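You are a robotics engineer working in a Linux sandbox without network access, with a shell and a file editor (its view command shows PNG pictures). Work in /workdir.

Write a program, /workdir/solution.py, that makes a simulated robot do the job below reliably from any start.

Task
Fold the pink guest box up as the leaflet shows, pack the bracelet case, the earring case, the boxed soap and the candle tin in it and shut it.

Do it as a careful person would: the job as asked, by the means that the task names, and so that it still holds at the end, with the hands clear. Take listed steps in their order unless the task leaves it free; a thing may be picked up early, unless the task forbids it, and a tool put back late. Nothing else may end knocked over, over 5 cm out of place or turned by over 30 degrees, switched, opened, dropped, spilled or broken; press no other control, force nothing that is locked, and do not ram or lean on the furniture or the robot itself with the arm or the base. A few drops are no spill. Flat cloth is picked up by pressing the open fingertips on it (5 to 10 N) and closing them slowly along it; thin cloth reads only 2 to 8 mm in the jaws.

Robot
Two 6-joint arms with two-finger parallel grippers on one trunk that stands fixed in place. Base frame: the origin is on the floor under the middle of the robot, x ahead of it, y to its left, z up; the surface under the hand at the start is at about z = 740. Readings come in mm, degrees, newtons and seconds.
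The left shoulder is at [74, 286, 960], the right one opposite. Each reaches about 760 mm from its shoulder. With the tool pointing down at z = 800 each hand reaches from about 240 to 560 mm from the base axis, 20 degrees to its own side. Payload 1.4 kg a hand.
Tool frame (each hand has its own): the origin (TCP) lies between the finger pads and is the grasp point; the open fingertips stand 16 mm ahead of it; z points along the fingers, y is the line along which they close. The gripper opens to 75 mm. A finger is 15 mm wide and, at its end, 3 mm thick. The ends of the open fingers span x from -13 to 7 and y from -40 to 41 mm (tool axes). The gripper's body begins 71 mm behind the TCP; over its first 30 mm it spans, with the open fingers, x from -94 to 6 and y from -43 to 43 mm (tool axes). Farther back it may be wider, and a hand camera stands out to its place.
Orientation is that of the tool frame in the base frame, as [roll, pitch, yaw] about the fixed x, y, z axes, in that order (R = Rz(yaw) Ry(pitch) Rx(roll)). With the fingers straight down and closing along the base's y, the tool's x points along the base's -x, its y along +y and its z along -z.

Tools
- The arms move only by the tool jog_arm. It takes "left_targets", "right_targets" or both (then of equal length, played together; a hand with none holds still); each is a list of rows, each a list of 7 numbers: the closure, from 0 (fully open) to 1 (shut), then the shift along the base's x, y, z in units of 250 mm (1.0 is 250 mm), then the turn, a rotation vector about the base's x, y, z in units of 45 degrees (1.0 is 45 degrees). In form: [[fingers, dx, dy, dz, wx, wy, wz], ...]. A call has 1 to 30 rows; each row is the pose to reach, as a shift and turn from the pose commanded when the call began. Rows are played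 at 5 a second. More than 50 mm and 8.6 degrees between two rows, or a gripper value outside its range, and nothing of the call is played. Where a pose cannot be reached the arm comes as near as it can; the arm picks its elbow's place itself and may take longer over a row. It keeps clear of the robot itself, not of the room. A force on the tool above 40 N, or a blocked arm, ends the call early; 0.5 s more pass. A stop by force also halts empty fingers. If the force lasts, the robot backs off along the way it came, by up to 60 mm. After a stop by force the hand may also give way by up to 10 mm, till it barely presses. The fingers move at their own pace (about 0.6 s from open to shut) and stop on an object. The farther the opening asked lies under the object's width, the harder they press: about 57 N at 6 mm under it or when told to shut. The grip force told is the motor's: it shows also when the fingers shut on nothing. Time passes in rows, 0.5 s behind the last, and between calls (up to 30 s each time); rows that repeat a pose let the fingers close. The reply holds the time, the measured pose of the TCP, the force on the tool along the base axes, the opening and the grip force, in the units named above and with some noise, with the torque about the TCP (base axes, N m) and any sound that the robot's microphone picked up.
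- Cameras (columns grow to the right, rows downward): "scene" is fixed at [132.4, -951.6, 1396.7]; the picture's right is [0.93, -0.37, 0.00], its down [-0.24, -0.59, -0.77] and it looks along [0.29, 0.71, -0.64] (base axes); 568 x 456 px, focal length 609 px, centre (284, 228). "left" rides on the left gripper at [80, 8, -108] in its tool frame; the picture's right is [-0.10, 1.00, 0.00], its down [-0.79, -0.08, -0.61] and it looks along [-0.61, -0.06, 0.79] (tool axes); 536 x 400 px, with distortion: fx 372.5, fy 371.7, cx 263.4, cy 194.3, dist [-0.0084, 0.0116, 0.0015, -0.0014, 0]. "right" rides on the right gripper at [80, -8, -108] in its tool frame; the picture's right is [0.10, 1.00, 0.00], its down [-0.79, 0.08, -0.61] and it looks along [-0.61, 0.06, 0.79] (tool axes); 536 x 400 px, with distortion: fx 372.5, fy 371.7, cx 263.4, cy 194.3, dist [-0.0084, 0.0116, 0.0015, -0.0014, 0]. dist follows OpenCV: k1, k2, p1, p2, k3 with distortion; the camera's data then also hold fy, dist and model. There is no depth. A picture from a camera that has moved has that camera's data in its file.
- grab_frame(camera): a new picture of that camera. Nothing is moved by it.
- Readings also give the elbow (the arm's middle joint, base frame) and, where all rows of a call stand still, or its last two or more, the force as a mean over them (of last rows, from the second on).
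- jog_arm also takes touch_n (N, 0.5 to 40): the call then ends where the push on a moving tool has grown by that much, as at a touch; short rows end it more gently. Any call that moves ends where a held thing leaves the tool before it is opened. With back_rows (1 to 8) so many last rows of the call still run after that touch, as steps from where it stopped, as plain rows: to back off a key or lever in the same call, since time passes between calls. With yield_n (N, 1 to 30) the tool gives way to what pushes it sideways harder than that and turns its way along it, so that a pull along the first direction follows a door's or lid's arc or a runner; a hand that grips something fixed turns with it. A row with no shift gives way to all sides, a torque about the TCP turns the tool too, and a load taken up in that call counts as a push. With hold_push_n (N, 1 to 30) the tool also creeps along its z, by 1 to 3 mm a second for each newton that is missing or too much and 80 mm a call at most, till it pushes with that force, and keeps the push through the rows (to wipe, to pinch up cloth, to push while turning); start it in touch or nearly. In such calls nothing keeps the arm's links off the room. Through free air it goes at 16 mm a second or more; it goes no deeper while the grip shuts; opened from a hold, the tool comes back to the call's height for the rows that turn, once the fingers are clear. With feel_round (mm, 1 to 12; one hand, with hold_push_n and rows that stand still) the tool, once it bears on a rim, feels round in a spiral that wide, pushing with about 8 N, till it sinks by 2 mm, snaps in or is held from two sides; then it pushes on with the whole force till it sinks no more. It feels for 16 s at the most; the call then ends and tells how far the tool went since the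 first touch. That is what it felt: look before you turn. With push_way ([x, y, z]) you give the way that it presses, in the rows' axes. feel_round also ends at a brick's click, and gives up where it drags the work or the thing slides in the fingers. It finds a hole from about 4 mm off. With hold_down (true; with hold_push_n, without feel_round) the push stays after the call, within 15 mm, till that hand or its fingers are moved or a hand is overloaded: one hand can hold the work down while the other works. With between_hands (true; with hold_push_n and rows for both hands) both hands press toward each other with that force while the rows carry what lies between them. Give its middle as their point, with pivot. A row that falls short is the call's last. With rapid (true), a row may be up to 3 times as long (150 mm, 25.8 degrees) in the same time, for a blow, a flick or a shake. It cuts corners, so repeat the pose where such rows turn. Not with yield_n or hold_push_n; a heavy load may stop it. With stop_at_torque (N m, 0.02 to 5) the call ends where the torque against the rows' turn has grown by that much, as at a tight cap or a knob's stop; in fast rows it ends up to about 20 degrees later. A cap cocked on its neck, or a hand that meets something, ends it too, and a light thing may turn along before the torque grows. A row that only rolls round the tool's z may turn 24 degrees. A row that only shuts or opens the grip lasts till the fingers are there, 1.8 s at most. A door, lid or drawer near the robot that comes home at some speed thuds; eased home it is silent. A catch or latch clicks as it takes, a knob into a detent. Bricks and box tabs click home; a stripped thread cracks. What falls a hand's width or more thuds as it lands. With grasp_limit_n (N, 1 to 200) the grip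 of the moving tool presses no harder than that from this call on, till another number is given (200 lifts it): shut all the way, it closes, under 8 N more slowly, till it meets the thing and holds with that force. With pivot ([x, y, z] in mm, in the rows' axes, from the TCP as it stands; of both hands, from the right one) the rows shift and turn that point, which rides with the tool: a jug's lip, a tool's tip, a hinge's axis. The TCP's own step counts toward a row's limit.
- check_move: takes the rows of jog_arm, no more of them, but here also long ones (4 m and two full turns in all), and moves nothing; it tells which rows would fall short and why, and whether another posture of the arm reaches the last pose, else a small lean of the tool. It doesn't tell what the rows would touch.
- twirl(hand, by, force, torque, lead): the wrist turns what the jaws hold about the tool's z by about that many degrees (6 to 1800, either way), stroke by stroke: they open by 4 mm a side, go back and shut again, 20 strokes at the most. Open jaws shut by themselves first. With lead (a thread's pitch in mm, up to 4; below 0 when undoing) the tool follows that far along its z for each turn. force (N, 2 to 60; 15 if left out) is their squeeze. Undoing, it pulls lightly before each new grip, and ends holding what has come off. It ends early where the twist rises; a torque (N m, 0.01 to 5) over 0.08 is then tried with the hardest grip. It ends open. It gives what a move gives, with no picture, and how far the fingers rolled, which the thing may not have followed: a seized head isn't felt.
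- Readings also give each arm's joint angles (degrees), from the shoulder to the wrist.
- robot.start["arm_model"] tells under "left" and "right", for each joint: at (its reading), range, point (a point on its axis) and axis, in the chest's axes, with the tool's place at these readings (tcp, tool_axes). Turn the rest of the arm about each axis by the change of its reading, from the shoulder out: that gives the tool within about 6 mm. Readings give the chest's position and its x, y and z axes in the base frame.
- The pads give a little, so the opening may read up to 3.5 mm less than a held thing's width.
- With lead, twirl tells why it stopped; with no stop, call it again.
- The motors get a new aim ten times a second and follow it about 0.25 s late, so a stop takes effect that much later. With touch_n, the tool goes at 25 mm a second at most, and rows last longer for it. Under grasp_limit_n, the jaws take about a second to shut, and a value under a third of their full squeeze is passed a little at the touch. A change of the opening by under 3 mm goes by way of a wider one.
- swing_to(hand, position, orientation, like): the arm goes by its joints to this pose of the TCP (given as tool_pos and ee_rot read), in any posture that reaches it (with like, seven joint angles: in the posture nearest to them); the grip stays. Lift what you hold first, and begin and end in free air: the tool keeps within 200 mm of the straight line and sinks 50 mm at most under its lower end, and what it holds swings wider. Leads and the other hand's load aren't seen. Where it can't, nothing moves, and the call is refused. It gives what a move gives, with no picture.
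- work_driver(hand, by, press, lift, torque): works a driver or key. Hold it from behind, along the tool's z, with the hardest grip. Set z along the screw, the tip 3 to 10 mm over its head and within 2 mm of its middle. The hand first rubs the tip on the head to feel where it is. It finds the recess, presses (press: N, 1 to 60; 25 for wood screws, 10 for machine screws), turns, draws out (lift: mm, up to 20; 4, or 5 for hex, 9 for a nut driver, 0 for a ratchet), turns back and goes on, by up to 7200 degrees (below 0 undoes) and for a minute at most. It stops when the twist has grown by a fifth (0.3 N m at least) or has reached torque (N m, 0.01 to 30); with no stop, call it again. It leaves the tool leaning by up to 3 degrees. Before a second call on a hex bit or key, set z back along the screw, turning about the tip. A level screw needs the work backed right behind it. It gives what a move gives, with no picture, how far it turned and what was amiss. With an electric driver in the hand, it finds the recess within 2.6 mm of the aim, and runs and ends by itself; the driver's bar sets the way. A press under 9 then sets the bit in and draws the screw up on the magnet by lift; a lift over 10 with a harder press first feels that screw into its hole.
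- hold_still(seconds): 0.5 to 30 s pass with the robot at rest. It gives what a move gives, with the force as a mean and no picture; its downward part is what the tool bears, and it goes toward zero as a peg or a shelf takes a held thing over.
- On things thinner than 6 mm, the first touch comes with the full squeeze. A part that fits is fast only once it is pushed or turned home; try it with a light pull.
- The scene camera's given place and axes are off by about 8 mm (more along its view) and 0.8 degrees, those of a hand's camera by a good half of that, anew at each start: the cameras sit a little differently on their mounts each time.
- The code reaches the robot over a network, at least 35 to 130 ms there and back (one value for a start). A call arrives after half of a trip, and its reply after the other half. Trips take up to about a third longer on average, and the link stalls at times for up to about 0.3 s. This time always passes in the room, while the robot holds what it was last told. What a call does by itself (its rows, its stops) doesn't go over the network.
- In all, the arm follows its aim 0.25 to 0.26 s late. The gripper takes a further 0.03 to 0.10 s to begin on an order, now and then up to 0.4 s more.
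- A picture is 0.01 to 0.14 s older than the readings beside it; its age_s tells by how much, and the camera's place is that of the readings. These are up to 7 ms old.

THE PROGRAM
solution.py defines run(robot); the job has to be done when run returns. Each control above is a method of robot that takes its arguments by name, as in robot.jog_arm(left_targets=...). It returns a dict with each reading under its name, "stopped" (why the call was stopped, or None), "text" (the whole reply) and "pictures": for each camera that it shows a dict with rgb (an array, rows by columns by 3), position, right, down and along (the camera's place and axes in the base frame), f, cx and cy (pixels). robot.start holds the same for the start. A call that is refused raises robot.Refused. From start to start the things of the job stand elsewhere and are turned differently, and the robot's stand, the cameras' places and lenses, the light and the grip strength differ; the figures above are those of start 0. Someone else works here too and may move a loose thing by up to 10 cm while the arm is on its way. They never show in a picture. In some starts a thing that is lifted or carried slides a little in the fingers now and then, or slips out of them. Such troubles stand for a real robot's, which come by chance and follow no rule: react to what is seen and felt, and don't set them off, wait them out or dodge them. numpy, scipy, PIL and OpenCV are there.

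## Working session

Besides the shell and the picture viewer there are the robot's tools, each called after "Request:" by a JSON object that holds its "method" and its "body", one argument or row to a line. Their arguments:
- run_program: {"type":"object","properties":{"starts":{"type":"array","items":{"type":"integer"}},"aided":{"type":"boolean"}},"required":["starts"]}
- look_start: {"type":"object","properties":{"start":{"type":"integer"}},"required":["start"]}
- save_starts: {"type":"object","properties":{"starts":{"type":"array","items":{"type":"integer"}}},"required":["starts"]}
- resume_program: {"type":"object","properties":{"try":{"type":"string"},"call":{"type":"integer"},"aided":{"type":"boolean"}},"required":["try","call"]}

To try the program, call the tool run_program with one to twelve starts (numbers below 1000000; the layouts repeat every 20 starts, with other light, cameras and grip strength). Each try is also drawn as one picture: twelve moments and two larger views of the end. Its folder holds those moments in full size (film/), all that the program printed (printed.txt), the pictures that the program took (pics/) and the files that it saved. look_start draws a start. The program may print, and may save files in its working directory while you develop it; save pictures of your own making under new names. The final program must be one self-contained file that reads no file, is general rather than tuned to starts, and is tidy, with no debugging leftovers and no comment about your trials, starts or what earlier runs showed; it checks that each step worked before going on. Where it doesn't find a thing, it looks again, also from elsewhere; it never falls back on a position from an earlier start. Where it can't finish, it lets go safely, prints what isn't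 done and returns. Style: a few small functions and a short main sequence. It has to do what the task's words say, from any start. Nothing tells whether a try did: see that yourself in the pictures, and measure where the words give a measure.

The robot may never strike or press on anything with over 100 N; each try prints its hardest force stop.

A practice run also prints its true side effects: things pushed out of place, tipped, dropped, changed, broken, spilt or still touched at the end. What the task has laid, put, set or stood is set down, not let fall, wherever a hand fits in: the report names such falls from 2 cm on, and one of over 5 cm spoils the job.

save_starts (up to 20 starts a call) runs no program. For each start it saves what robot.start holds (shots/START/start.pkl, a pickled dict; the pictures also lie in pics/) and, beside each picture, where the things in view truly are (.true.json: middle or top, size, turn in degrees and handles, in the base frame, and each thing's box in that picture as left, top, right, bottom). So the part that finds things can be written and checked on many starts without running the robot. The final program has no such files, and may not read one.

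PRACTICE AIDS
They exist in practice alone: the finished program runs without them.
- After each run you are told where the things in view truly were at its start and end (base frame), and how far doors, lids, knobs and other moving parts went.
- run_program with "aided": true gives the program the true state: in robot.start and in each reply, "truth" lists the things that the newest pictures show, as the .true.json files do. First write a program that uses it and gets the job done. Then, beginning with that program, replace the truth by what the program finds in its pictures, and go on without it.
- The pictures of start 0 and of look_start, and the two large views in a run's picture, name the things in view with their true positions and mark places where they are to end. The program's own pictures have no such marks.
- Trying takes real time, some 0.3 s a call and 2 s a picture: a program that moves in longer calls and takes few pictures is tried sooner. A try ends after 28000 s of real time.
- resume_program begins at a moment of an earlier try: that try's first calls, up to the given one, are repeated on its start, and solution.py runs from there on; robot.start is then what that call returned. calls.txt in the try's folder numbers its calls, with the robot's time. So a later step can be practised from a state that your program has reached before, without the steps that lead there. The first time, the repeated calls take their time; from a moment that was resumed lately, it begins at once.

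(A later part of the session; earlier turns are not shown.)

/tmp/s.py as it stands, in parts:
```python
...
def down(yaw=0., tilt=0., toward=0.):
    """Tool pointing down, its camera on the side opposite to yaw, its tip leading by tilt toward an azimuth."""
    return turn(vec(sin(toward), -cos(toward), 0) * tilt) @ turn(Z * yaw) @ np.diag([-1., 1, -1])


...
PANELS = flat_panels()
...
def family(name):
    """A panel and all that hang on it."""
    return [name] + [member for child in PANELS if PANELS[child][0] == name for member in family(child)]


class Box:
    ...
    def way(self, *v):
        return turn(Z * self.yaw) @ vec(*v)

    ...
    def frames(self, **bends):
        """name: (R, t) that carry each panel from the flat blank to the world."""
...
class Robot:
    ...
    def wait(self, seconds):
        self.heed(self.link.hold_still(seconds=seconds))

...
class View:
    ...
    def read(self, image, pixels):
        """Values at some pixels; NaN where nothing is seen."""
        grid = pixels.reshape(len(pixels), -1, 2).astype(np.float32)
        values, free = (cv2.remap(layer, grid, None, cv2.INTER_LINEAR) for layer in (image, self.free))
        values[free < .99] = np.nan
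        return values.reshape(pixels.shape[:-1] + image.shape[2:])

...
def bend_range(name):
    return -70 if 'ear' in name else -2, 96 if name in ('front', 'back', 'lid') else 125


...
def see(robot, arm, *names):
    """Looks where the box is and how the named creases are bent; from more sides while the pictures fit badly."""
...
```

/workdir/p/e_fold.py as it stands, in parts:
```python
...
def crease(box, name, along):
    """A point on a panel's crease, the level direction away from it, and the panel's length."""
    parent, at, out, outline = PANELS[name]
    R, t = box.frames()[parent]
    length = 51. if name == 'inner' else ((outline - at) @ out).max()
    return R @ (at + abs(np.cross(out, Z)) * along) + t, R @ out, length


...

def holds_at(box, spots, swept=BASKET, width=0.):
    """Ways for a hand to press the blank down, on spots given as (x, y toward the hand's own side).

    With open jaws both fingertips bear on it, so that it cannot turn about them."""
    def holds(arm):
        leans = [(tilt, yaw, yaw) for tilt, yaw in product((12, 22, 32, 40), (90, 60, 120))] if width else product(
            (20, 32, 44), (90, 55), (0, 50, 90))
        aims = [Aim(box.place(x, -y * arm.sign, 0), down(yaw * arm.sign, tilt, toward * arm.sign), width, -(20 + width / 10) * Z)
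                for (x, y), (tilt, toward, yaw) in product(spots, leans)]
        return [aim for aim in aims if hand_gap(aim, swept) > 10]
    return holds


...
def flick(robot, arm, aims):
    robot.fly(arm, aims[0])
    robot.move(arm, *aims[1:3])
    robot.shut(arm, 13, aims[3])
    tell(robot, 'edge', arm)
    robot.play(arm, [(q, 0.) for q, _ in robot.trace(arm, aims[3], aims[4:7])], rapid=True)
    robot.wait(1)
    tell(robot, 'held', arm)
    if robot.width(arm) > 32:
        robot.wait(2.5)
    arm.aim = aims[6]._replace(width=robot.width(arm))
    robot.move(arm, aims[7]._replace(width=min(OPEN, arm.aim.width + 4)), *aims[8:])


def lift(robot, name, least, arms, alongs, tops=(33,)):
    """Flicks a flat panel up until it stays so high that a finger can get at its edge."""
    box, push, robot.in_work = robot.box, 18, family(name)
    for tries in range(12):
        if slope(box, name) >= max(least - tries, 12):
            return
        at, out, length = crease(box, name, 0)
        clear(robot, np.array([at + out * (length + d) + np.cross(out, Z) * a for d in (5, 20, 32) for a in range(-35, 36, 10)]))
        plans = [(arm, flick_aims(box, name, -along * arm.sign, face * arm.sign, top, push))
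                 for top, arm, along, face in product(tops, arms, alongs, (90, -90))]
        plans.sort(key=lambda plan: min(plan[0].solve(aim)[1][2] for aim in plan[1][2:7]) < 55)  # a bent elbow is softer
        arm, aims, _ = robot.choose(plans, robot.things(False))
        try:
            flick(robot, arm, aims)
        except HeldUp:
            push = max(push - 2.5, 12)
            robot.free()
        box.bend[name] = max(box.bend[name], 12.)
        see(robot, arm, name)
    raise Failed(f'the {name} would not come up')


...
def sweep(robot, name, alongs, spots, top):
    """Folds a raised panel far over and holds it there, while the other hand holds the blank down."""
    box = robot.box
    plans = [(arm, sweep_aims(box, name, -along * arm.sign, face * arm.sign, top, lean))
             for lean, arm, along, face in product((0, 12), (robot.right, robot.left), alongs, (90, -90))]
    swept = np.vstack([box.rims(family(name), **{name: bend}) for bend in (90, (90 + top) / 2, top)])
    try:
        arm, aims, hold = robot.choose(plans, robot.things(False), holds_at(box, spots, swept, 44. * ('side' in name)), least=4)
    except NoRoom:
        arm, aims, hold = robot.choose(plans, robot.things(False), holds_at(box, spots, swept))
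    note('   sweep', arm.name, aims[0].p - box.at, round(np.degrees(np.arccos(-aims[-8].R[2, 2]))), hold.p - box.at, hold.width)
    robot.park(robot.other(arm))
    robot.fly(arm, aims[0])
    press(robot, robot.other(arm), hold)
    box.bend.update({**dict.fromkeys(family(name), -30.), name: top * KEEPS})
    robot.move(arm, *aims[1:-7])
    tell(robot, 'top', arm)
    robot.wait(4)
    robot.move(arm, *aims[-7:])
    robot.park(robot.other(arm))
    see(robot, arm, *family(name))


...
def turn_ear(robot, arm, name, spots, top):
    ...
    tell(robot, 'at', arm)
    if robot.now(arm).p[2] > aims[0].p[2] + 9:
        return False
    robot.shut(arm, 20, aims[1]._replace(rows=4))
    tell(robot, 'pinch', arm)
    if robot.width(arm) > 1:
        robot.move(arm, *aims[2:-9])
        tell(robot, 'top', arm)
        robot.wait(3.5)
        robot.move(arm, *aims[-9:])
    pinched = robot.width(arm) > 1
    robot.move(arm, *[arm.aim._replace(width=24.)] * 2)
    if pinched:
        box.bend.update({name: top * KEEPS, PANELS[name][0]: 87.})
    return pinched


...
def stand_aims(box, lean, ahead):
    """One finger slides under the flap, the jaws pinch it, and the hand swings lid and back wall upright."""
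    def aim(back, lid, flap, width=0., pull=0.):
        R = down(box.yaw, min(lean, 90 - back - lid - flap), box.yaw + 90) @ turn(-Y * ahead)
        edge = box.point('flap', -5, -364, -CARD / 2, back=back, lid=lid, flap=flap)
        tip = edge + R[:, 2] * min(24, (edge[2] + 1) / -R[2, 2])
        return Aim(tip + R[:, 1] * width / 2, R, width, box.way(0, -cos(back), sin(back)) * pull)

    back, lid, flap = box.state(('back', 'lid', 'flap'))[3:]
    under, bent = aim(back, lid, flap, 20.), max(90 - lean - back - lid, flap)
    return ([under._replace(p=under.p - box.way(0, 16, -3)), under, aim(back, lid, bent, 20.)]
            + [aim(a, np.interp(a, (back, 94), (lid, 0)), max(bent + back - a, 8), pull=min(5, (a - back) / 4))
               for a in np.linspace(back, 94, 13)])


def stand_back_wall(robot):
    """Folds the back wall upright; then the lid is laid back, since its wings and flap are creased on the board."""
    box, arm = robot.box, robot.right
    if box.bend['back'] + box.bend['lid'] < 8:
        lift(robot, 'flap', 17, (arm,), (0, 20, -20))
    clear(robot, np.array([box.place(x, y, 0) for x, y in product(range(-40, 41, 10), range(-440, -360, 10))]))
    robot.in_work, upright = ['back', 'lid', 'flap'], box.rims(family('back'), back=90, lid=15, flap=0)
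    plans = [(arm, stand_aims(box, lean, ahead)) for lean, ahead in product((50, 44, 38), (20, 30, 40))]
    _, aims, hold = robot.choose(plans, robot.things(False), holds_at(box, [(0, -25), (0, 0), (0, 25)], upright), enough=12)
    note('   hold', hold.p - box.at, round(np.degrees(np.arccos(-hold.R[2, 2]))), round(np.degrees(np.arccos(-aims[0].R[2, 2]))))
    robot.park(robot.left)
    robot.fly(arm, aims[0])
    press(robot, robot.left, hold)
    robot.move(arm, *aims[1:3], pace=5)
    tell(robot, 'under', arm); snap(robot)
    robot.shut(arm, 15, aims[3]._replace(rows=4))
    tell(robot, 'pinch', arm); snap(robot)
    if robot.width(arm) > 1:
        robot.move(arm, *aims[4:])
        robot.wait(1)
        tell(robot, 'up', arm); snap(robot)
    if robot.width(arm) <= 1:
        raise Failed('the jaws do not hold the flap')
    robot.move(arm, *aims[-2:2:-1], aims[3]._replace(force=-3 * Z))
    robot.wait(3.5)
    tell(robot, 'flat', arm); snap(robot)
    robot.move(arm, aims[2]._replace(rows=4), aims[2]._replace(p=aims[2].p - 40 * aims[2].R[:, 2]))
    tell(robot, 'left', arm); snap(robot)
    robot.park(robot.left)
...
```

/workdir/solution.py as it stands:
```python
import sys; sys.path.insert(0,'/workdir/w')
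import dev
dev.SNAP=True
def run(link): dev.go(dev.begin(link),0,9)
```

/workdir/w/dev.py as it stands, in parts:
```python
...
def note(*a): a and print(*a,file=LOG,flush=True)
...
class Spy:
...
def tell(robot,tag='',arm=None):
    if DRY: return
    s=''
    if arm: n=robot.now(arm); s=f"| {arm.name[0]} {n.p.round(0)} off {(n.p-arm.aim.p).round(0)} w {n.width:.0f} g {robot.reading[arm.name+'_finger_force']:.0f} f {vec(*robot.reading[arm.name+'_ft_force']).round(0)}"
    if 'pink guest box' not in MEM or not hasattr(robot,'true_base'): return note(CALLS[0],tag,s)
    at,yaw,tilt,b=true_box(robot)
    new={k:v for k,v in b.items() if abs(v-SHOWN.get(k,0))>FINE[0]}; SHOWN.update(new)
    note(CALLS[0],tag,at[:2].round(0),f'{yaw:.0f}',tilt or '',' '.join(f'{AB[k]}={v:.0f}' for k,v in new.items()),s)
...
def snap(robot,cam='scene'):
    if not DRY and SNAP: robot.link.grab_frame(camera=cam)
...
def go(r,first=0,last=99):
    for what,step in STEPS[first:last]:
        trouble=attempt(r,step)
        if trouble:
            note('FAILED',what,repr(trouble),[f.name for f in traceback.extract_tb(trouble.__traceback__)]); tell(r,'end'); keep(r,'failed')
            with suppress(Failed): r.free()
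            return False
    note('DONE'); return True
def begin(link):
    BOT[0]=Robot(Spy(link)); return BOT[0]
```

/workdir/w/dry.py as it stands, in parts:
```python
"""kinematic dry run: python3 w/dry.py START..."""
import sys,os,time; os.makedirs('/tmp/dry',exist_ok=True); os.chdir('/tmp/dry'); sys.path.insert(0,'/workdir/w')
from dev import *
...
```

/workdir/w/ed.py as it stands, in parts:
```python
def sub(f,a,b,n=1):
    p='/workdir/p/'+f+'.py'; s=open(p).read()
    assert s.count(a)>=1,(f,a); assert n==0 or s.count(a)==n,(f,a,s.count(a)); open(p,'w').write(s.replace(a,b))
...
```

Request:
{"method": "run_program", "body": {
  "starts": [190,185,183],
  "aided": true
}}

```text
start 190: the program ran to its end; ended at 827 s after 444 calls; force stops 1, the hardest at 40 N; side effects: none; picture: runs/068_start190/film.png
truly, at the start (base frame, mm): pink guest box middle [439.0, 9.0, 750.0], turned 178.0 degrees; bracelet case middle [631.0, 344.0, 756.0], turned -82.0 degrees; pink guest box inside top [439.0, 7.0, 752.0], turned 178.0 degrees; earring case middle [352.0, 257.0, 762.0], turned -106.0 degrees; boxed soap middle [487.0, 256.0, 760.0], turned -25.0 degrees; candle tin middle [487.0, -396.0, 762.0], turned -177.0 degrees; pink guest box right back ear middle [323.0, -106.0, 750.0], turned to 0.0 degrees (shut 90.0, open 0.0); pink guest box right front ear middle [330.0, 129.0, 750.0], turned to -0.0 degrees (shut 90.0, open 0.0); pink guest box right side middle [326.0, 12.0, 750.0], turned to -0.0 degrees (shut 90.0, open 0.0); pink guest box right lid wing middle [330.0, -223.0, 750.0], turned to 0.0 degrees (shut 90.0, open 0.0); pink guest box inner wall middle [444.0, 186.0, 750.0], turned to 0.0 degrees (shut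 90.0, open 0.0); pink guest box wall top middle [443.0, 157.0, 750.0], turned to -0.0 degrees (shut 90.0, open 0.0); pink guest box back wall middle [436.0, -109.0, 750.0], turned to -0.0 degrees (shut 90.0, open 0.0); pink guest box front wall middle [443.0, 127.0, 750.0], turned to -0.0 degrees (shut 90.0, open 0.0); packing board middle [439.0, -13.0, 744.0], turned -92.0 degrees; pink guest box lid middle [433.0, -222.0, 750.0], turned to 0.0 degrees (shut 90.0, open 0.0)
truly, at the end (base frame, mm): pink guest box middle [395.0, 57.0, 750.0], turned -179.0 degrees; bracelet case middle [632.0, 345.0, 755.0], turned -83.0 degrees; pink guest box inside top [395.0, 55.0, 752.0], turned -179.0 degrees; earring case middle [365.0, 350.0, 762.0], turned 179.0 degrees; boxed soap middle [487.0, 256.0, 760.0], turned -25.0 degrees; candle tin middle [487.0, -396.0, 762.0], turned -177.0 degrees; pink guest box lid flap middle [400.0, -282.0, 755.0], turned to 12.4 degrees (shut 90.0, open 0.0); pink guest box right side middle [309.0, 56.0, 777.0], turned to 89.8 degrees (shut 90.0, open 0.0); pink guest box right back ear middle [339.0, -32.0, 777.0], turned to 89.3 degrees (shut 90.0, open 0.0); pink guest box wall top middle [394.0, 146.0, 804.0], turned to 88.7 degrees (shut 90.0, open 0.0); pink guest box left side middle [482.0, 58.0, 777.0], turned to 89.9 degrees (shut 90.0, open 0.0); pink guest box left back ear middle [454.0, -31.0, 777.0], turned to 88.6 degrees (shut 90.0, open 0.0); pink guest box inner wall middle [394.0, 142.0, 778.0], turned to 90.5 degrees (shut 90.0, open 0.0); packing board middle [439.0, -13.0, 744.0], turned -92.0 degrees; pink guest box lid middle [398.0, -174.0, 751.0], turned to -0.2 degrees (shut 90.0, open 0.0); pink guest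 box front wall middle [394.0, 149.0, 777.0], turned to 89.5 degrees (shut 90.0, open 0.0)
truly, parts that move: pink guest box right back ear turns from 90 (shut) to 0 (open) degrees: 0 at the start, -72.1 to 157.7 on the way, 89.3 at the end; pink guest box right front ear turns from 90 (shut) to 0 (open) degrees: -0 at the start, -72.2 to 149.9 on the way, 89.6 at the end; pink guest box right side turns from 90 (shut) to 0 (open) degrees: -0 at the start, -0 to 159.2 on the way, 89.8 at the end; pink guest box right lid wing turns from 90 (shut) to 0 (open) degrees: 0 at the start, 0 to 0.3 on the way, 0.3 at the end; pink guest box inner wall turns from 90 (shut) to 0 (open) degrees: 0 at the start, -0.1 to 109.9 on the way, 90.5 at the end; pink guest box wall top turns from 90 (shut) to 0 (open) degrees: -0 at the start, -0 to 97.1 on the way, 88.7 at the end; pink guest box back wall turns from 90 (shut) to 0 (open) degrees: -0 at the start, -0.7 to 0.8 on the way, 0.2 at the end; pink guest box front wall turns from 90 (shut) to 0 (open) degrees: -0 at the start, -0.7 to 90.4 on the way, 89.5 at the end

start 185: the program ran to its end; ended at 884 s after 489 calls; force stops 0; side effects: none; picture: runs/068_start185/film.png
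truly, at the start (base frame, mm): pink guest box middle [435.0, -194.0, 750.0], turned -179.0 degrees; bracelet case middle [436.0, 218.0, 760.0], turned 148.0 degrees; pink guest box inside top [435.0, -196.0, 752.0], turned -179.0 degrees; earring case middle [313.0, 141.0, 762.0], turned -89.0 degrees; boxed soap middle [581.0, 168.0, 760.0], turned -108.0 degrees; candle tin middle [406.0, -672.0, 759.0], turned 70.0 degrees; pink guest box right side middle [321.0, -195.0, 750.0], turned to -0.0 degrees (shut 90.0, open 0.0); pink guest box right back ear middle [323.0, -313.0, 750.0], turned to 0.0 degrees (shut 90.0, open 0.0); pink guest box right front ear middle [321.0, -78.0, 750.0], turned to -0.0 degrees (shut 90.0, open 0.0); packing board middle [435.0, -216.0, 744.0], turned -89.0 degrees; pink guest box back wall middle [436.0, -312.0, 750.0], turned to -0.0 degrees (shut 90.0, open 0.0); pink guest box inner wall middle [433.0, -17.0, 750.0], turned to 0.0 degrees (shut 90.0, open 0.0); pink guest box right lid wing middle [334.0, -430.0, 750.0], turned to 0.0 degrees (shut 90.0, open 0.0); pink guest box wall top middle [433.0, -46.0, 750.0], turned to 0.0 degrees (shut 90.0, open 0.0); pink guest box front wall middle [434.0, -76.0, 750.0], turned to -0.0 degrees (shut 90.0, open 0.0); pink guest box lid middle [437.0, -425.0, 750.0], turned to 0.0 degrees (shut 90.0, open 0.0)
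truly, at the end (base frame, mm): pink guest box middle [415.0, 11.0, 750.0], turned 180.0 degrees; bracelet case middle [436.0, 218.0, 760.0], turned 148.0 degrees; pink guest box inside top [415.0, 9.0, 752.0], turned 180.0 degrees; earring case middle [308.0, 185.0, 762.0], turned -90.0 degrees; boxed soap middle [581.0, 169.0, 760.0], turned -108.0 degrees; candle tin middle [406.0, -674.0, 758.0], turned 70.0 degrees; pink guest box lid flap middle [415.0, -328.0, 755.0], turned to 12.3 degrees (shut 90.0, open 0.0); pink guest box right back ear middle [358.0, -78.0, 777.0], turned to 88.4 degrees (shut 90.0, open 0.0); pink guest box left back ear middle [473.0, -78.0, 777.0], turned to 89.1 degrees (shut 90.0, open 0.0); pink guest box right side middle [329.0, 11.0, 777.0], turned to 90.1 degrees (shut 90.0, open 0.0); pink guest box left side middle [502.0, 11.0, 777.0], turned to 89.1 degrees (shut 90.0, open 0.0); pink guest box wall top middle [415.0, 99.0, 804.0], turned to 88.8 degrees (shut 90.0, open 0.0); pink guest box inner wall middle [415.0, 95.0, 778.0], turned to 90.4 degrees (shut 90.0, open 0.0); pink guest box front wall middle [415.0, 103.0, 777.0], turned to 89.5 degrees (shut 90.0, open 0.0); pink guest box lid middle [415.0, -220.0, 751.0], turned to -0.4 degrees (shut 90.0, open 0.0); pink guest box back wall middle [415.0, -107.0, 751.0], turned to 0.3 degrees (shut 90.0, open 0.0)
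truly, parts that move: pink guest box right side turns from 90 (shut) to 0 (open) degrees: -0 at the start, -0 to 158.9 on the way, 90.1 at the end; pink guest box right back ear turns from 90 (shut) to 0 (open) degrees: 0 at the start, -68.8 to 89.7 on the way, 88.4 at the end; pink guest box right front ear turns from 90 (shut) to 0 (open) degrees: -0 at the start, -71.7 to 150.5 on the way, 89.6 at the end; pink guest box back wall turns from 90 (shut) to 0 (open) degrees: -0 at the start, -0.3 to 0.4 on the way, 0.3 at the end; pink guest box inner wall turns from 90 (shut) to 0 (open) degrees: 0 at the start, -0.2 to 110.4 on the way, 90.4 at the end; pink guest box right lid wing turns from 90 (shut) to 0 (open) degrees: 0 at the start, 0 to 0.4 on the way, 0.4 at the end; pink guest box wall top turns from 90 (shut) to 0 (open) degrees: 0 at the start, 0 to 97.3 on the way, 88.8 at the end; pink guest box front wall turns from 90 (shut) to 0 (open) degrees: -0 at the start, -0.6 to 90 on the way, 89.5 at the end

start 183: the program ran to its end; ended at 2958 s after 1691 calls; force stops 0; side effects: none; picture: runs/068_start183/film.png
truly, at the start (base frame, mm): pink guest box middle [298.0, -178.0, 750.0], turned -180.0 degrees; bracelet case middle [278.0, 227.0, 760.0], turned -147.0 degrees; pink guest box inside top [298.0, -180.0, 752.0], turned -180.0 degrees; earring case middle [258.0, 77.0, 762.0], turned -139.0 degrees; boxed soap middle [481.0, 60.0, 756.0], turned -156.0 degrees; candle tin middle [256.0, -619.0, 762.0], turned -97.0 degrees; pink guest box inner wall middle [298.0, -1.0, 750.0], turned to 0.0 degrees (shut 90.0, open 0.0); pink guest box wall top middle [298.0, -30.0, 750.0], turned to -0.0 degrees (shut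 90.0, open 0.0); pink guest box front wall middle [298.0, -60.0, 750.0], turned to -0.0 degrees (shut 90.0, open 0.0); pink guest box back wall middle [298.0, -297.0, 750.0], turned to -0.0 degrees (shut 90.0, open 0.0); pink guest box right front ear middle [185.0, -61.0, 750.0], turned to -0.0 degrees (shut 90.0, open 0.0); packing board middle [298.0, -200.0, 744.0], turned -90.0 degrees; pink guest box right back ear middle [185.0, -296.0, 750.0], turned to 0.0 degrees (shut 90.0, open 0.0); pink guest box left front ear middle [411.0, -61.0, 750.0], turned to -0.0 degrees (shut 90.0, open 0.0); pink guest box left back ear middle [411.0, -296.0, 750.0], turned to 0.0 degrees (shut 90.0, open 0.0); pink guest box right side middle [185.0, -178.0, 750.0], turned to -0.0 degrees (shut 90.0, open 0.0)
truly, at the end (base frame, mm): pink guest box middle [424.0, 24.0, 750.0], turned 176.0 degrees; bracelet case middle [278.0, 227.0, 760.0], turned -147.0 degrees; pink guest box inside top [424.0, 22.0, 752.0], turned 176.0 degrees; earring case middle [414.0, 201.0, 762.0], turned 179.0 degrees; boxed soap middle [411.0, 301.0, 751.0], turned 180.0 degrees; candle tin middle [255.0, -619.0, 762.0], turned -97.0 degrees; pink guest box right lid wing middle [305.0, -201.0, 774.0], turned to 0.5 degrees (shut 90.0, open 0.0); pink guest box wall top middle [431.0, 112.0, 804.0], turned to 87.6 degrees (shut 90.0, open 0.0); pink guest box front wall middle [431.0, 116.0, 777.0], turned to 89.5 degrees (shut 90.0, open 0.0); pink guest box inner wall middle [430.0, 108.0, 778.0], turned to 91.6 degrees (shut 90.0, open 0.0); packing board middle [297.0, -200.0, 744.0], turned -90.0 degrees; pink guest box right back ear middle [361.0, -60.0, 777.0], turned to 88.9 degrees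 (shut 90.0, open 0.0); pink guest box lid middle [408.0, -205.0, 773.0], turned to -0.9 degrees (shut 90.0, open 0.0); pink guest box right side middle [338.0, 30.0, 777.0], turned to 89.7 degrees (shut 90.0, open 0.0); pink guest box back wall middle [416.0, -94.0, 755.0], turned to 10.0 degrees (shut 90.0, open 0.0); pink guest box lid flap middle [401.0, -309.0, 798.0], turned to 20.0 degrees (shut 90.0, open 0.0)
truly, parts that move: pink guest box inner wall turns from 90 (shut) to 0 (open) degrees: 0 at the start, -0.3 to 111.9 on the way, 91.6 at the end; pink guest box wall top turns from 90 (shut) to 0 (open) degrees: -0 at the start, -0 to 97 on the way, 87.6 at the end; pink guest box front wall turns from 90 (shut) to 0 (open) degrees: -0 at the start, -1.1 to 90.1 on the way, 89.5 at the end; pink guest box back wall turns from 90 (shut) to 0 (open) degrees: -0 at the start, -0.2 to 88.1 on the way, 10 at the end; pink guest box right front ear turns from 90 (shut) to 0 (open) degrees: -0 at the start, -70.8 to 150.3 on the way, 89.6 at the end; pink guest box right back ear turns from 90 (shut) to 0 (open) degrees: 0 at the start, -70.8 to 157.8 on the way, 88.9 at the end; pink guest box left front ear turns from 90 (shut) to 0 (open) degrees: -0 at the start, -34.3 to 150.2 on the way, 89.6 at the end; pink guest box left back ear turns from 90 (shut) to 0 (open) degrees: 0 at the start, -34.7 to 156.6 on the way, 87.9 at the end
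```

```bash
cd /workdir; cp w/sol_067.py solution.py; for s in 190 185; do echo == $s; grep -A34 "KEPT fold_front " runs/068_start$s/log.txt | cut -c1-150; done; echo == 183; grep -A75 "KEPT fold_front " runs/068_start183/log.txt | cut -c1-150; ls -l --time-style=full-iso runs/068*/log.txt runs/068*/state_*
```

```text
== 190
KEPT fold_front 280 540.0 cpu 36
   closing 63 7.6
284 edge [-42.  -3.] 2  T=89 I=90 | r [ -32. -335.   -3.] off [ 0. -4. -2.] w 62 g 14 f [-1. -1. 16.]
286 held [-42.  -3.] 2  P=10 | r [ -33. -311.    2.] off [-0. 19.  3.] w 14 g 0 f [-3. -1. 12.]
291 see [-42.  -3.] 1.5 q0.89 err [0.2 0.4] 0.0 P=12/10 own 0.89/0.93
294 edge [-42.  -4.] 2   | r [ -31. -336.   -3.] off [ 2. -3. -1.] w 62 g 13 f [ 4. -2. 14.]
296 held [-42.   9.] 2  P=36 | r [ -31. -327.    9.] off [ 2.  7. 11.] w 41 g 14 f [ 1. -0. 15.]
302 see [-41.   9.] 1.6 q0.85 err [ 0.8 -0.4] 0.1 P=20/18 own 0.85/0.96
   hold [  0.7 -25.    0. ] 20 56
   press [-0.9  6.4 -4.5]
307 under [-42.   9.] 2  P=11 | r [ -25. -323.   20.] off [ 0. -0. -2.] w 20 g 0 f [ 1. -2. -2.]
309 pinch [-42.   9.] 2   | r [ -25. -327.   15.] off [0. 2. 0.] w 0 g 10 f [ 3. -1. -2.]
RETRY Failed('the jaws do not hold the flap') ['attempt', 'fold_back', 'stand_back_wall']
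310 retry [-42.   9.] 2   
320 see [-43.   9.] 1.1 q0.71 err [-0.5  0.2] -0.4 B=-1/0 L=2/-0 P=9/11 own 0.71/0.90
   closing 64 3.7
324 edge [-42.   7.] 2   | r [ -35. -326.   -3.] off [ 1. -4. -2.] w 61 g 10 f [-0. -1. 15.]
326 held [-43.  20.] 2  P=42 | r [ -35. -315.    9.] off [ 1.  7. 10.] w 41 g 14 f [-1. -1. 14.]
332 see [-38.  20.] 1.1 q0.86 err [4.1 0.1] -0.4 P=23/21 own 0.86/0.96
   hold [  0.5 -25.    0. ] 20 56
   press [ 0.4  3.4 -4.4]
336 under [-43.  20.] 2  P=17 | r [ -26. -313.   21.] off [-1. -2. -2.] w 20 g 0 f [-0. -0. -1.]
   closing 0 0.1
   closing 0 0.0
   closing 0 0.2
   closing 0 0.0
   closing 0 0.0
343 pinch [-43.  20.] 2   | r [ -26. -316.   17.] off [-1.  2.  1.] w 0 g 0 f [-1.  1.  0.]
RETRY Failed('the jaws do not hold the flap') ['attempt', 'fold_back', 'stand_back_wall']
344 retry [-43.  20.] 2   
354 see [-42.  20.] 1.6 q0.90 err [0.3 0.6] 0.1 B=2/0 L=-2/-0 P=19/17 own 0.90/0.90
   hold [  0.7 -25.    0. ] 20 56
   press [ 0.6  3.2 -4.4]
358 under [-44.  21.] 2  P=12 | r [ -26. -311.   23.] off [-0. -1. -1.] w 20 g 0 f [ 1. -1. -1.]
360 pinch [-44.  21.] 2   | r [ -27. -314.   17.] off [-1.  2.  0.] w 0 g 11 f [-3.  5.  3.]
== 185
KEPT fold_front 305 557.9 cpu 41
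bring [351.6 -83.3] [63.9 51.8  0. ] 1
312 see [-16. 158.] -1.0 q0.86 err [0.6 2.7] -0.4 Sf=93/89 Sn=88/90 own 0.86/0.85
315 edge [-16. 154.] -1  T=89 I=90 | r [ -21. -176.   -4.] off [ 0. -3. -3.] w 65 g 12 f [ 3. -2. 19.]
317 held [-16. 154.] -1  P=6 | r [ -21. -151.   -2.] off [ 1. 22. -0.] w 0 g 24 f [ 2.  2. 11.]
322 see [-17. 156.] -0.9 q0.78 err [-0.7  1.6] -0.3 P=8/6 own 0.78/0.83
325 edge [-16. 153.] -2   | r [ -22. -179.   -4.] off [ 0. -4. -2.] w 63 g 9 f [ 3. -2. 16.]
327 held [-16. 157.] -1  P=20 | r [ -21. -161.    5.] off [ 1. 14.  6.] w 25 g 0 f [-1. -0. 15.]
332 see [-15. 160.] -1.0 q0.82 err [0.9 2.3] -0.4 P=22/20 own 0.82/0.94
   hold [ -0.4 -25.    0. ] 20 53
   press [ 0.4  3.2 -3.6]
337 under [-16. 157.] -1  P=12 | r [ -19. -170.   20.] off [-1. -0. -1.] w 20 g 0 f [ 2. -4. -2.]
   closing 0 7.0
   closing 0 6.8
   closing 0 7.0
   closing 0 6.0
   closing 0 6.5
344 pinch [-16. 157.] -1   | r [ -18. -175.   15.] off [0. 2. 2.] w 0 g 7 f [-0.  2.  1.]
RETRY Failed('the jaws do not hold the flap') ['attempt', 'fold_back', 'stand_back_wall']
345 retry [-16. 157.] -1   
355 see [-15. 159.] -1.2 q0.92 err [1.2 1.5] -0.6 B=-1/0 L=0/-0 P=15/12 own 0.92/0.93
358 edge [-16. 156.] -1   | r [ -21. -174.   -4.] off [ 1. -3. -1.] w 64 g 11 f [ 4. -2. 17.]
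360 held [-16. 156.] -2  P=18 | r [ -21. -149.   -2.] off [ 1. 23.  1.] w 0 g 36 f [-1.  2. 12.]
365 see [-16. 157.] -1.0 q0.92 err [0.3 1.2] 0.7 P=21/18 own 0.92/0.98
   hold [ -0.4 -25.    0. ] 20 53
   press [ 1.6  5.  -3.7]
369 under [-16. 156.] -2  P=11 | r [ -19. -172.   17.] off [-1. -0. -2.] w 20 g 0 f [ 1. -2. -1.]
371 pinch [-16. 156.] -2   | r [ -18. -177.   12.] off [0. 2. 1.] w 0 g 38 f [-4.  6.  4.]
RETRY Failed('the jaws do not hold the flap') ['attempt', 'fold_back', 'stand_back_wall']
372 retry [-16. 156.] -2   
382 see [-16. 159.] -1.0 q0.87 err [0.3 2.5] 0.7 B=-1/0 L=2/-0 P=10/11 own 0.87/0.95
385 edge [-16. 155.] -2   | r [ -20. -176.   -4.] off [ 1. -4. -2.] w 64 g 9 f [ 4. -3. 16.]
387 held [-16. 166.] -2  P=42 | r [ -20. -169.   10.] off [ 1.  3. 12.] w 41 g 14 f [ 1. -1. 14.]
393 see [-15. 168.] -1.4 q0.92 err [2.  1.5] 0.3 P=24/21 own 0.92/0.94
   hold [ -0.6 -25.    0. ] 20 53
== 183
KEPT fold_front 314 569.3 cpu 52
bring [348.6 -79.4] [35.7 47.1  0. ] 0
321 see [ 81. 136.] -2.5 q0.65 err [0.9 2.3] 0.5 Sf=91/89 Sn=91/90 own 0.65/0.96
bring [380.3 -40.5] [3.7 8.5 0. ] 3
328 see [ 80. 136.] -2.7 q0.64 err [-0.1  0.5] 0.3 Sf=91/89 Sn=91/90 own 0.64/0.92
bring [379.4 -40.4] [4.6 8.3 0. ] 3
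335 see [ 82. 143.] -3.2 q0.74 err [-2.1 -0.4] -0.2 Sf=90/90 Sn=91/90 own 0.74/0.82
338 edge [ 84. 141.] -3  T=88 I=91 | r [  62. -191.   -6.] off [-1. -3. -5.] w 58 g 9 f [ 2. -2. 14.]
340 held [ 84. 141.] -3  P=5 | r [  63. -172.   -1.] off [ 0. 16.  0.] w 13 g 0 f [-0.  2.  8.]
345 see [ 84. 142.] -3.4 q0.93 err [-0.   1.1] -0.4 P=5/5 own 0.93/0.96
348 edge [ 83. 140.] -3   | r [  63. -191.   -7.] off [-1. -3. -5.] w 60 g 9 f [-3. -0. 16.]
350 held [ 84. 150.] -3  P=21 | r [  64. -177.    2.] off [ 0. 11.  3.] w 25 g 0 f [-3.  0.  7.]
355 see [ 87. 149.] -3.7 q0.77 err [ 2.6 -1.1] -0.7 P=23/21 own 0.77/0.77
   hold [ -1.6 -24.9   0. ] 20 53
   press [ 0.3  0.8 -1.5]
360 under [ 84. 150.] -3  L=2 P=23 | r [  69. -185.   18.] off [ 1. -5. -3.] w 20 g 0 f [ 1. -3. -1.]
362 pinch [ 84. 150.] -3  P=37 | r [  69. -183.   16.] off [1. 4. 2.] w 2 g 32 f [-1.  1.  1.]
366 up [ 83. 149.] -4  B=88 L=6 P=9 | r [ 86.  75. 242.] off [ 1. -3. -5.] w 2 g 32 f [-1. -3. -8.]
370 flat [ 83. 149.] -4  B=2 L=-2 P=39 | r [  65. -185.   12.] off [-3.  1. -2.] w 2 g 32 f [0. 1. 1.]
372 left [ 83. 149.] -4  B=6 P=22 | r [  53. -206.   44.] off [-0.  2. -2.] w 20 g 0 f [-1.  1. -0.]
378 see [ 78. 148.] -3.9 q0.70 err [-4.5 -0.7] 0.1 B=6/6 L=-2/-2 P=24/22 own 0.70/0.68
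KEPT fold_back 378 697.8 cpu 61
bring [377.9 -28.6] [0. 0. 0.] 4
385 see [ 80. 146.] -0.4 q0.86 err [-1.4 -1.2] 0.6 Sf=92/90 Sn=90/90 own 0.86/0.91
   closing 54 0.2
   closing 39 0.4
   closing 22 0.0
   closing 6 0.8
392 edge [ 83. 142.] -5 2 B=2 L=-0 | r [-34. -74.  -4.] off [-17.   4. -13.] w 0 g 9 f [1. 1. 4.]
394 held [ 97. 142.] -5 2 B=0 Wn=2 | r [ -7. -70.  -4.] off [ 10.   8. -13.] w 0 g 8 f [-5. -1.  3.]
399 see [ 94. 128.] -5.7 q0.51 err [ -4.1 -13.7] 0.3 Wn=-1/1 own 0.51/0.62 0.51/0.62 0.51/0.34
401 see [ 95. 139.] -6.2 q0.62 err [-2.9 -3. ] -0.2 Wn=-39/1 own 0.62/0.71
   closing 56 0.0
   closing 42 0.9
   closing 27 0.2
   closing 10 0.1
408 edge [ 98. 138.] -8  Wn=0 | r [-33. -71.  -4.] off [-14.   4. -14.] w 0 g 29 f [ 2. -0.  2.]
410 held [ 99. 142.] -6   | r [ -9. -69.  -4.] off [  9.   6. -14.] w 0 g 29 f [-4.  0.  3.]
415 see [ 99. 144.] -6.3 q0.69 err [-0.5  1.2] -0.3 Wn=-22/0 own 0.69/0.75
   closing 50 0.3
   closing 36 0.8
   closing 22 0.5
   closing 4 0.4
422 edge [ 99. 140.] -8   | r [-34. -65.  -4.] off [-15.   3. -13.] w 0 g 27 f [3. 1. 3.]
424 held [ 99. 142.] -7   | r [ -6. -62.  -3.] off [ 13.   7. -13.] w 0 g 27 f [-4. -0.  3.]
429 see [ 98. 140.] -7.3 q0.66 err [-1.1 -1.6] -0.3 Wn=-8/0 own 0.66/0.90
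   closing 56 0.1
   closing 42 0.0
   closing 27 0.6
   closing 12 0.4
436 edge [ 98. 140.] -9   | r [-41. -68.  -4.] off [-16.   2. -13.] w 0 g 42 f [1. 0. 4.]
438 held [ 99. 142.] -8   | r [ -6. -60.  -3.] off [ 18.  10. -13.] w 0 g 42 f [-4. -0.  3.]
443 see [ 96. 135.] -8.0 q0.58 err [-3.  -6.6] 0.0 Wn=-17/0 own 0.58/0.85 0.58/0.85 0.57/0.54
room right 5.57
   closing 60 0.1
   closing 45 0.4
   closing 28 0.3
   closing 13 0.3
450 edge [ 98. 140.] -10   | r [-45. -71.  -3.] off [-17.   3. -13.] w 0 g 27 f [-0.  1.  2.]
452 held [ 99. 140.] -9   | r [-12. -66.  -3.] off [ 16.   8. -13.] w 0 g 28 f [-4. -0.  3.]
457 see [ 96. 142.] -10.4 q0.59 err [-3.3  1.5] -1.4 Wn=-4/0 own 0.59/0.75 0.59/0.75 0.59/0.75
room right -0.65
   closing 60 0.0
   closing 44 0.2
   closing 27 0.2
   closing 13 0.3
464 edge [ 98. 139.] -10   | r [-59. -60.  -4.] off [-21.   2. -13.] w 0 g 46 f [ 0. -1.  2.]
466 held [ 98. 139.] -10   | r [-18. -54.  -3.] off [ 20.   8. -13.] w 0 g 46 f [-3.  1.  3.]
471 see [ 98. 138.] -11.0 q0.61 err [ 0.5 -0.7] -1.0 Wn=-38/0 own 0.61/0.77 0.61/0.77 0.43/0.34
room right 0.21
   closing 55 0.0
   closing 40 0.2
   closing 22 0.1
   closing 5 0.1
478 edge [ 98. 138.] -11   | r [-54. -62.  -4.] off [-22.   3. -14.] w 0 g 23 f [2. 0. 2.]
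480 held [ 99. 141.] -9   | r [-18. -59.  -4.] off [ 14.   6. -14.] w 0 g 22 f [-4.  0.  4.]
-rw-r--r-- 1 agent agent 42596 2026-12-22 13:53:03.245653642 +0000 runs/068_start183/log.txt
-rw-r--r-- 1 agent agent 11395 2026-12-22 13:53:03.249606241 +0000 runs/068_start183/state_failed.pkl
-rw-r--r-- 1 agent agent 10892 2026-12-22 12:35:50.211979766 +0000 runs/068_start183/state_find_items.pkl
-rw-r--r-- 1 agent agent 11363 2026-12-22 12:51:47.473377292 +0000 runs/068_start183/state_fold_back.pkl
-rw-r--r-- 1 agent agent 10827 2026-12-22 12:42:50.813896074 +0000 runs/068_start183/state_fold_back_ears.pkl
-rw-r--r-- 1 agent agent 10960 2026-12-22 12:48:00.668281059 +0000 runs/068_start183/state_fold_front.pkl
-rw-r--r-- 1 agent agent 10608 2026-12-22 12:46:12.269999306 +0000 runs/068_start183/state_fold_front_ears.pkl
-rw-r--r-- 1 agent agent 11227 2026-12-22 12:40:44.690558014 +0000 runs/068_start183/state_fold_sides.pkl
-rw-r--r-- 1 agent agent  9576 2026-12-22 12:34:54.068154279 +0000 runs/068_start183/state_get_ready.pkl
-rw-r--r-- 1 agent agent 11715 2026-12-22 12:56:48.109511284 +0000 runs/068_start185/log.txt
-rw-r--r-- 1 agent agent 11438 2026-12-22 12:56:48.114063157 +0000 runs/068_start185/state_failed.pkl
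-rw-r--r-- 1 agent agent 11123 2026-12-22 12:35:56.938122397 +0000 runs/068_start185/state_find_items.pkl
-rw-r--r-- 1 agent agent 11289 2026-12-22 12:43:06.205185473 +0000 runs/068_start185/state_fold_back_ears.pkl
-rw-r--r-- 1 agent agent 11344 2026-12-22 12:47:51.391490594 +0000 runs/068_start185/state_fold_front.pkl
-rw-r--r-- 1 agent agent 10770 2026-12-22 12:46:22.427599342 +0000 runs/068_start185/state_fold_front_ears.pkl
-rw-r--r-- 1 agent agent 11274 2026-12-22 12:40:14.112627743 +0000 runs/068_start185/state_fold_sides.pkl
-rw-r--r-- 1 agent agent  9462 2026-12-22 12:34:59.241703139 +0000 runs/068_start185/state_get_ready.pkl
-rw-r--r-- 1 agent agent 10518 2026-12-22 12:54:53.041506431 +0000 runs/068_start190/log.txt
-rw-r--r-- 1 agent agent 10276 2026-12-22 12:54:53.045645644 +0000 runs/068_start190/state_failed.pkl
-rw-r--r-- 1 agent agent 10298 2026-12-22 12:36:02.116946051 +0000 runs/068_start190/state_find_items.pkl
-rw-r--r-- 1 agent agent 10119 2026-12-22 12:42:28.021994632 +0000 runs/068_start190/state_fold_back_ears.pkl
-rw-r--r-- 1 agent agent 10511 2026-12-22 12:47:04.244239751 +0000 runs/068_start190/state_fold_front.pkl
-rw-r--r-- 1 agent agent 10315 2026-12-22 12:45:30.470570139 +0000 runs/068_start190/state_fold_front_ears.pkl
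-rw-r--r-- 1 agent agent 10148 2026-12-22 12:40:23.617469760 +0000 runs/068_start190/state_fold_sides.pkl
-rw-r--r-- 1 agent agent  9460 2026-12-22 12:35:02.698711912 +0000 runs/068_start190/state_get_ready.pkl
```

```bash
cd /workdir; grep -A2000 "KEPT fold_back " runs/068_start183/log.txt | grep "B=\|RETRY" | cut -c1-130 | head -50
```

```text
392 edge [ 83. 142.] -5 2 B=2 L=-0 | r [-34. -74.  -4.] off [-17.   4. -13.] w 0 g 9 f [1. 1. 4.]
394 held [ 97. 142.] -5 2 B=0 Wn=2 | r [ -7. -70.  -4.] off [ 10.   8. -13.] w 0 g 8 f [-5. -1.  3.]
RETRY Failed('the near wing would not come up') ['attempt', 'fold_wings_and_flap', 'fold_up', 'lift']
743 top [117. 156.] -6  B=8 L=-2 Wf=2 | r [ 96. -91.  21.] off [17. -6. -4.] w 75 g 0 f [0. 1. 1.]
758 edge [118. 150.] -11  B=0 L=-0 | r [-19. -74.  -4.] off [-15.   4. -15.] w 0 g 8 f [3. 1. 3.]
RETRY Failed('the near wing would not come up') ['attempt', 'fold_wings_and_flap', 'fold_up', 'lift']
928 retry [124. 160.] -7  B=8 
950 edge [ 89. 157.] -4  B=0 | r [-35. -80.  -3.] off [-25.   2. -14.] w 0 g 28 f [2. 1. 1.]
RETRY Failed('the near wing would not come up') ['attempt', 'fold_wings_and_flap', 'fold_up', 'lift']
RETRY Failed('the near wing would not come up') ['attempt', 'fold_wings_and_flap', 'fold_up', 'lift']
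RETRY Failed('the near wing would not come up') ['attempt', 'fold_wings_and_flap', 'fold_up', 'lift']
1687 end [126. 202.] -4  B=10 
```

```bash
cd /workdir; cat > /tmp/e.py <<'E'
import sys; sys.path.insert(0,'/workdir/w')
from ed import *
sub('e_fold',"box.way(0, 16, -3)","box.way(0, 31, -3)")
sub('e_fold',"range(-440, -360, 10)","range(-450, -360, 10)")
sub('e_fold','''        robot.wait(1)
        tell(robot, 'up', arm); snap(robot)''','''        tell(robot, 'up', arm)''')
import re
s=open('/workdir/p/e_fold.py').read().replace('; snap(robot)',''); open('/workdir/p/e_fold.py','w').write(s)
sub('e_fold','''    robot.wait(3.5)
    tell(robot, 'flat', arm)''','''    robot.wait(6)
    tell(robot, 'flat', arm)''')
sub('e_fold','''    """A point on a panel's crease, the level direction away from it, and the panel's length."""
    parent, at, out, outline = PANELS[name]
    R, t = box.frames()[parent]''','''    """A point on a panel's crease, the level direction away from it, and the panel's length; with the lid pressed flat."""
    parent, at, out, outline = PANELS[name]
    R, t = box.frames(back=0, lid=0)[parent]''')
sub('e_fold','''def holds_at(''','''def sprung(name):
    """The creases under a panel that give when it is pressed down."""
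    return ['back'] * (PANELS[name][0] == 'lid')


def holds_at(''')
sub('e_fold',"robot.box, 18, family(name)","robot.box, 18, family(name) + sprung(name)")
sub('e_fold',"        see(robot, arm, name)\n","        see(robot, arm, name, *sprung(name))\n")
sub('e_fold',"    see(robot, arm, *family(name))\n","    see(robot, arm, *family(name), *sprung(name))\n")
sub('c_see',"-70 if 'ear' in name else","-70 if name.endswith(' ear') else")
E
python3 /tmp/e.py; grep -n "'ear' in\| in name" p/*.py | cut -c1-140; python3 w/build.py /tmp/s.py; (LAST=9 timeout 500 python3 w/dry.py 7 11 0  > /tmp/d1.txt 2>&1 &  LAST=9 timeout 500 python3 w/dry.py 3 15 6 > /tmp/d2.txt 2>&1; wait); cat /tmp/d1.txt /tmp/d2.txt | grep -i "START\|fold_back'\|wings\|hold\|DONE\|FAIL\|tin\|rror" | cut -c1-170 | head -40
cat > solution.py <<'E'
import sys; sys.path.insert(0,'/workdir/w')
import dev
class Late(BaseException): pass
take=dev.Spy.take
def guarded(s,o):
    if o.get('t',0)>1300: raise Late
    return take(s,o)
dev.Spy.take=guarded
def run(link):
    try: dev.go(dev.begin(link))
    except Late: dev.note('LATE')
E
cp solution.py w/driver_guard.py
```

```text
p/a_geom.py:117:        return vec(*self.at[:2], self.yaw, *(self.bend[name] for name in names))
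p/a_geom.py:148:        for name in names:
p/a_geom.py:167:        self.tin = 'tin' in name
p/c_see.py:159:    wanted = np.array([name in names and not (rolled and ('front ear' in name or name == 'inner')) for name in PANELS])
p/e_fold.py:125:        shove = np.interp(angle, [138, 155], [0, 13]) if 'side' in name else 0
p/e_fold.py:144:        arm, aims, hold = robot.choose(plans, robot.things(False), holds_at(box, spots, swept, 44. * ('side' in name)), leas
p/e_fold.py:164:    return box.bend[name] > top * KEEPS - (5.5 if 'side' in name else 9)
p/e_fold.py:234:    if not all(is_set(robot.box, name, top) for name in names):
1992 lines; undefined set() ; unused set() ; long []
START 7 [ 437. -130.]
     hold [  0. -25.   0.] 20 53 
     hold [ 0. 28.  0.] 20 0 14 [ -82.2  -253.33   22.12] 
  DONE 
START 11 [ 290. -166.]
     hold [  0. -25.   0.] 20 53 
     hold [ 0. 28.  0.] 20 0 14 [ -82.2  -253.33   22.12] 
  DONE 
START 0 [ 433. -181.]
     hold [  0. -25.   0.] 20 53 
TIGHT ['fold_back', 'stand_back_wall', 'park', 'fly'] left [ 13.  37. -10.  56.]
     hold [ 0. 28.  0.] 20 0 14 [ -82.2  -253.33   22.12] 
  DONE 
START 3 [ 298. -178.]
     hold [  0. -25.   0.] 20 53 
TIGHT ['fold_back', 'stand_back_wall', 'park', 'fly'] left [14. 40. -4. 56.]
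     hold [ 0. 28.  0.] 20 0 14 [ -82.2  -253.33   22.12] 
  DONE 
START 15 [493.  45.]
     hold [  0. -25.   0.] 20 56 
     hold [ 0. 20.  0.] 44 -90 14 [ -82.2  -253.33   22.12] 
  DONE 
START 6 [448. -28.]
  in the way candle tin 
  pick candle tin right [ -26.96 -403.53   10.  ] -19 0 75.0
     hold [  0. -25.   0.] 20 53 
     hold [ 0. 38.  0.] 20 0 14 [ -82.2  -253.33   22.12] 
  DONE 
```

```bash
cd /workdir; ls; head -50 solution.py; wc -l p/*.py; ls runs | tail -5
```

```text
p
pics
runs
shots
solution.py
start0
w
import sys; sys.path.insert(0,'/workdir/w')
import dev
class Late(BaseException): pass
take=dev.Spy.take
def guarded(s,o):
    if o.get('t',0)>1300: raise Late
    return take(s,o)
dev.Spy.take=guarded
def run(link):
    try: dev.go(dev.begin(link))
    except Late: dev.note('LATE')
   208 p/a_geom.py
   421 p/b_arm.py
   458 p/c_see.py
   143 p/c_see2.py
   177 p/d_pack.py
   517 p/e_fold.py
   121 p/f_main.py
  2045 total
067_start218
067_start219
068_start183
068_start185
068_start190
```

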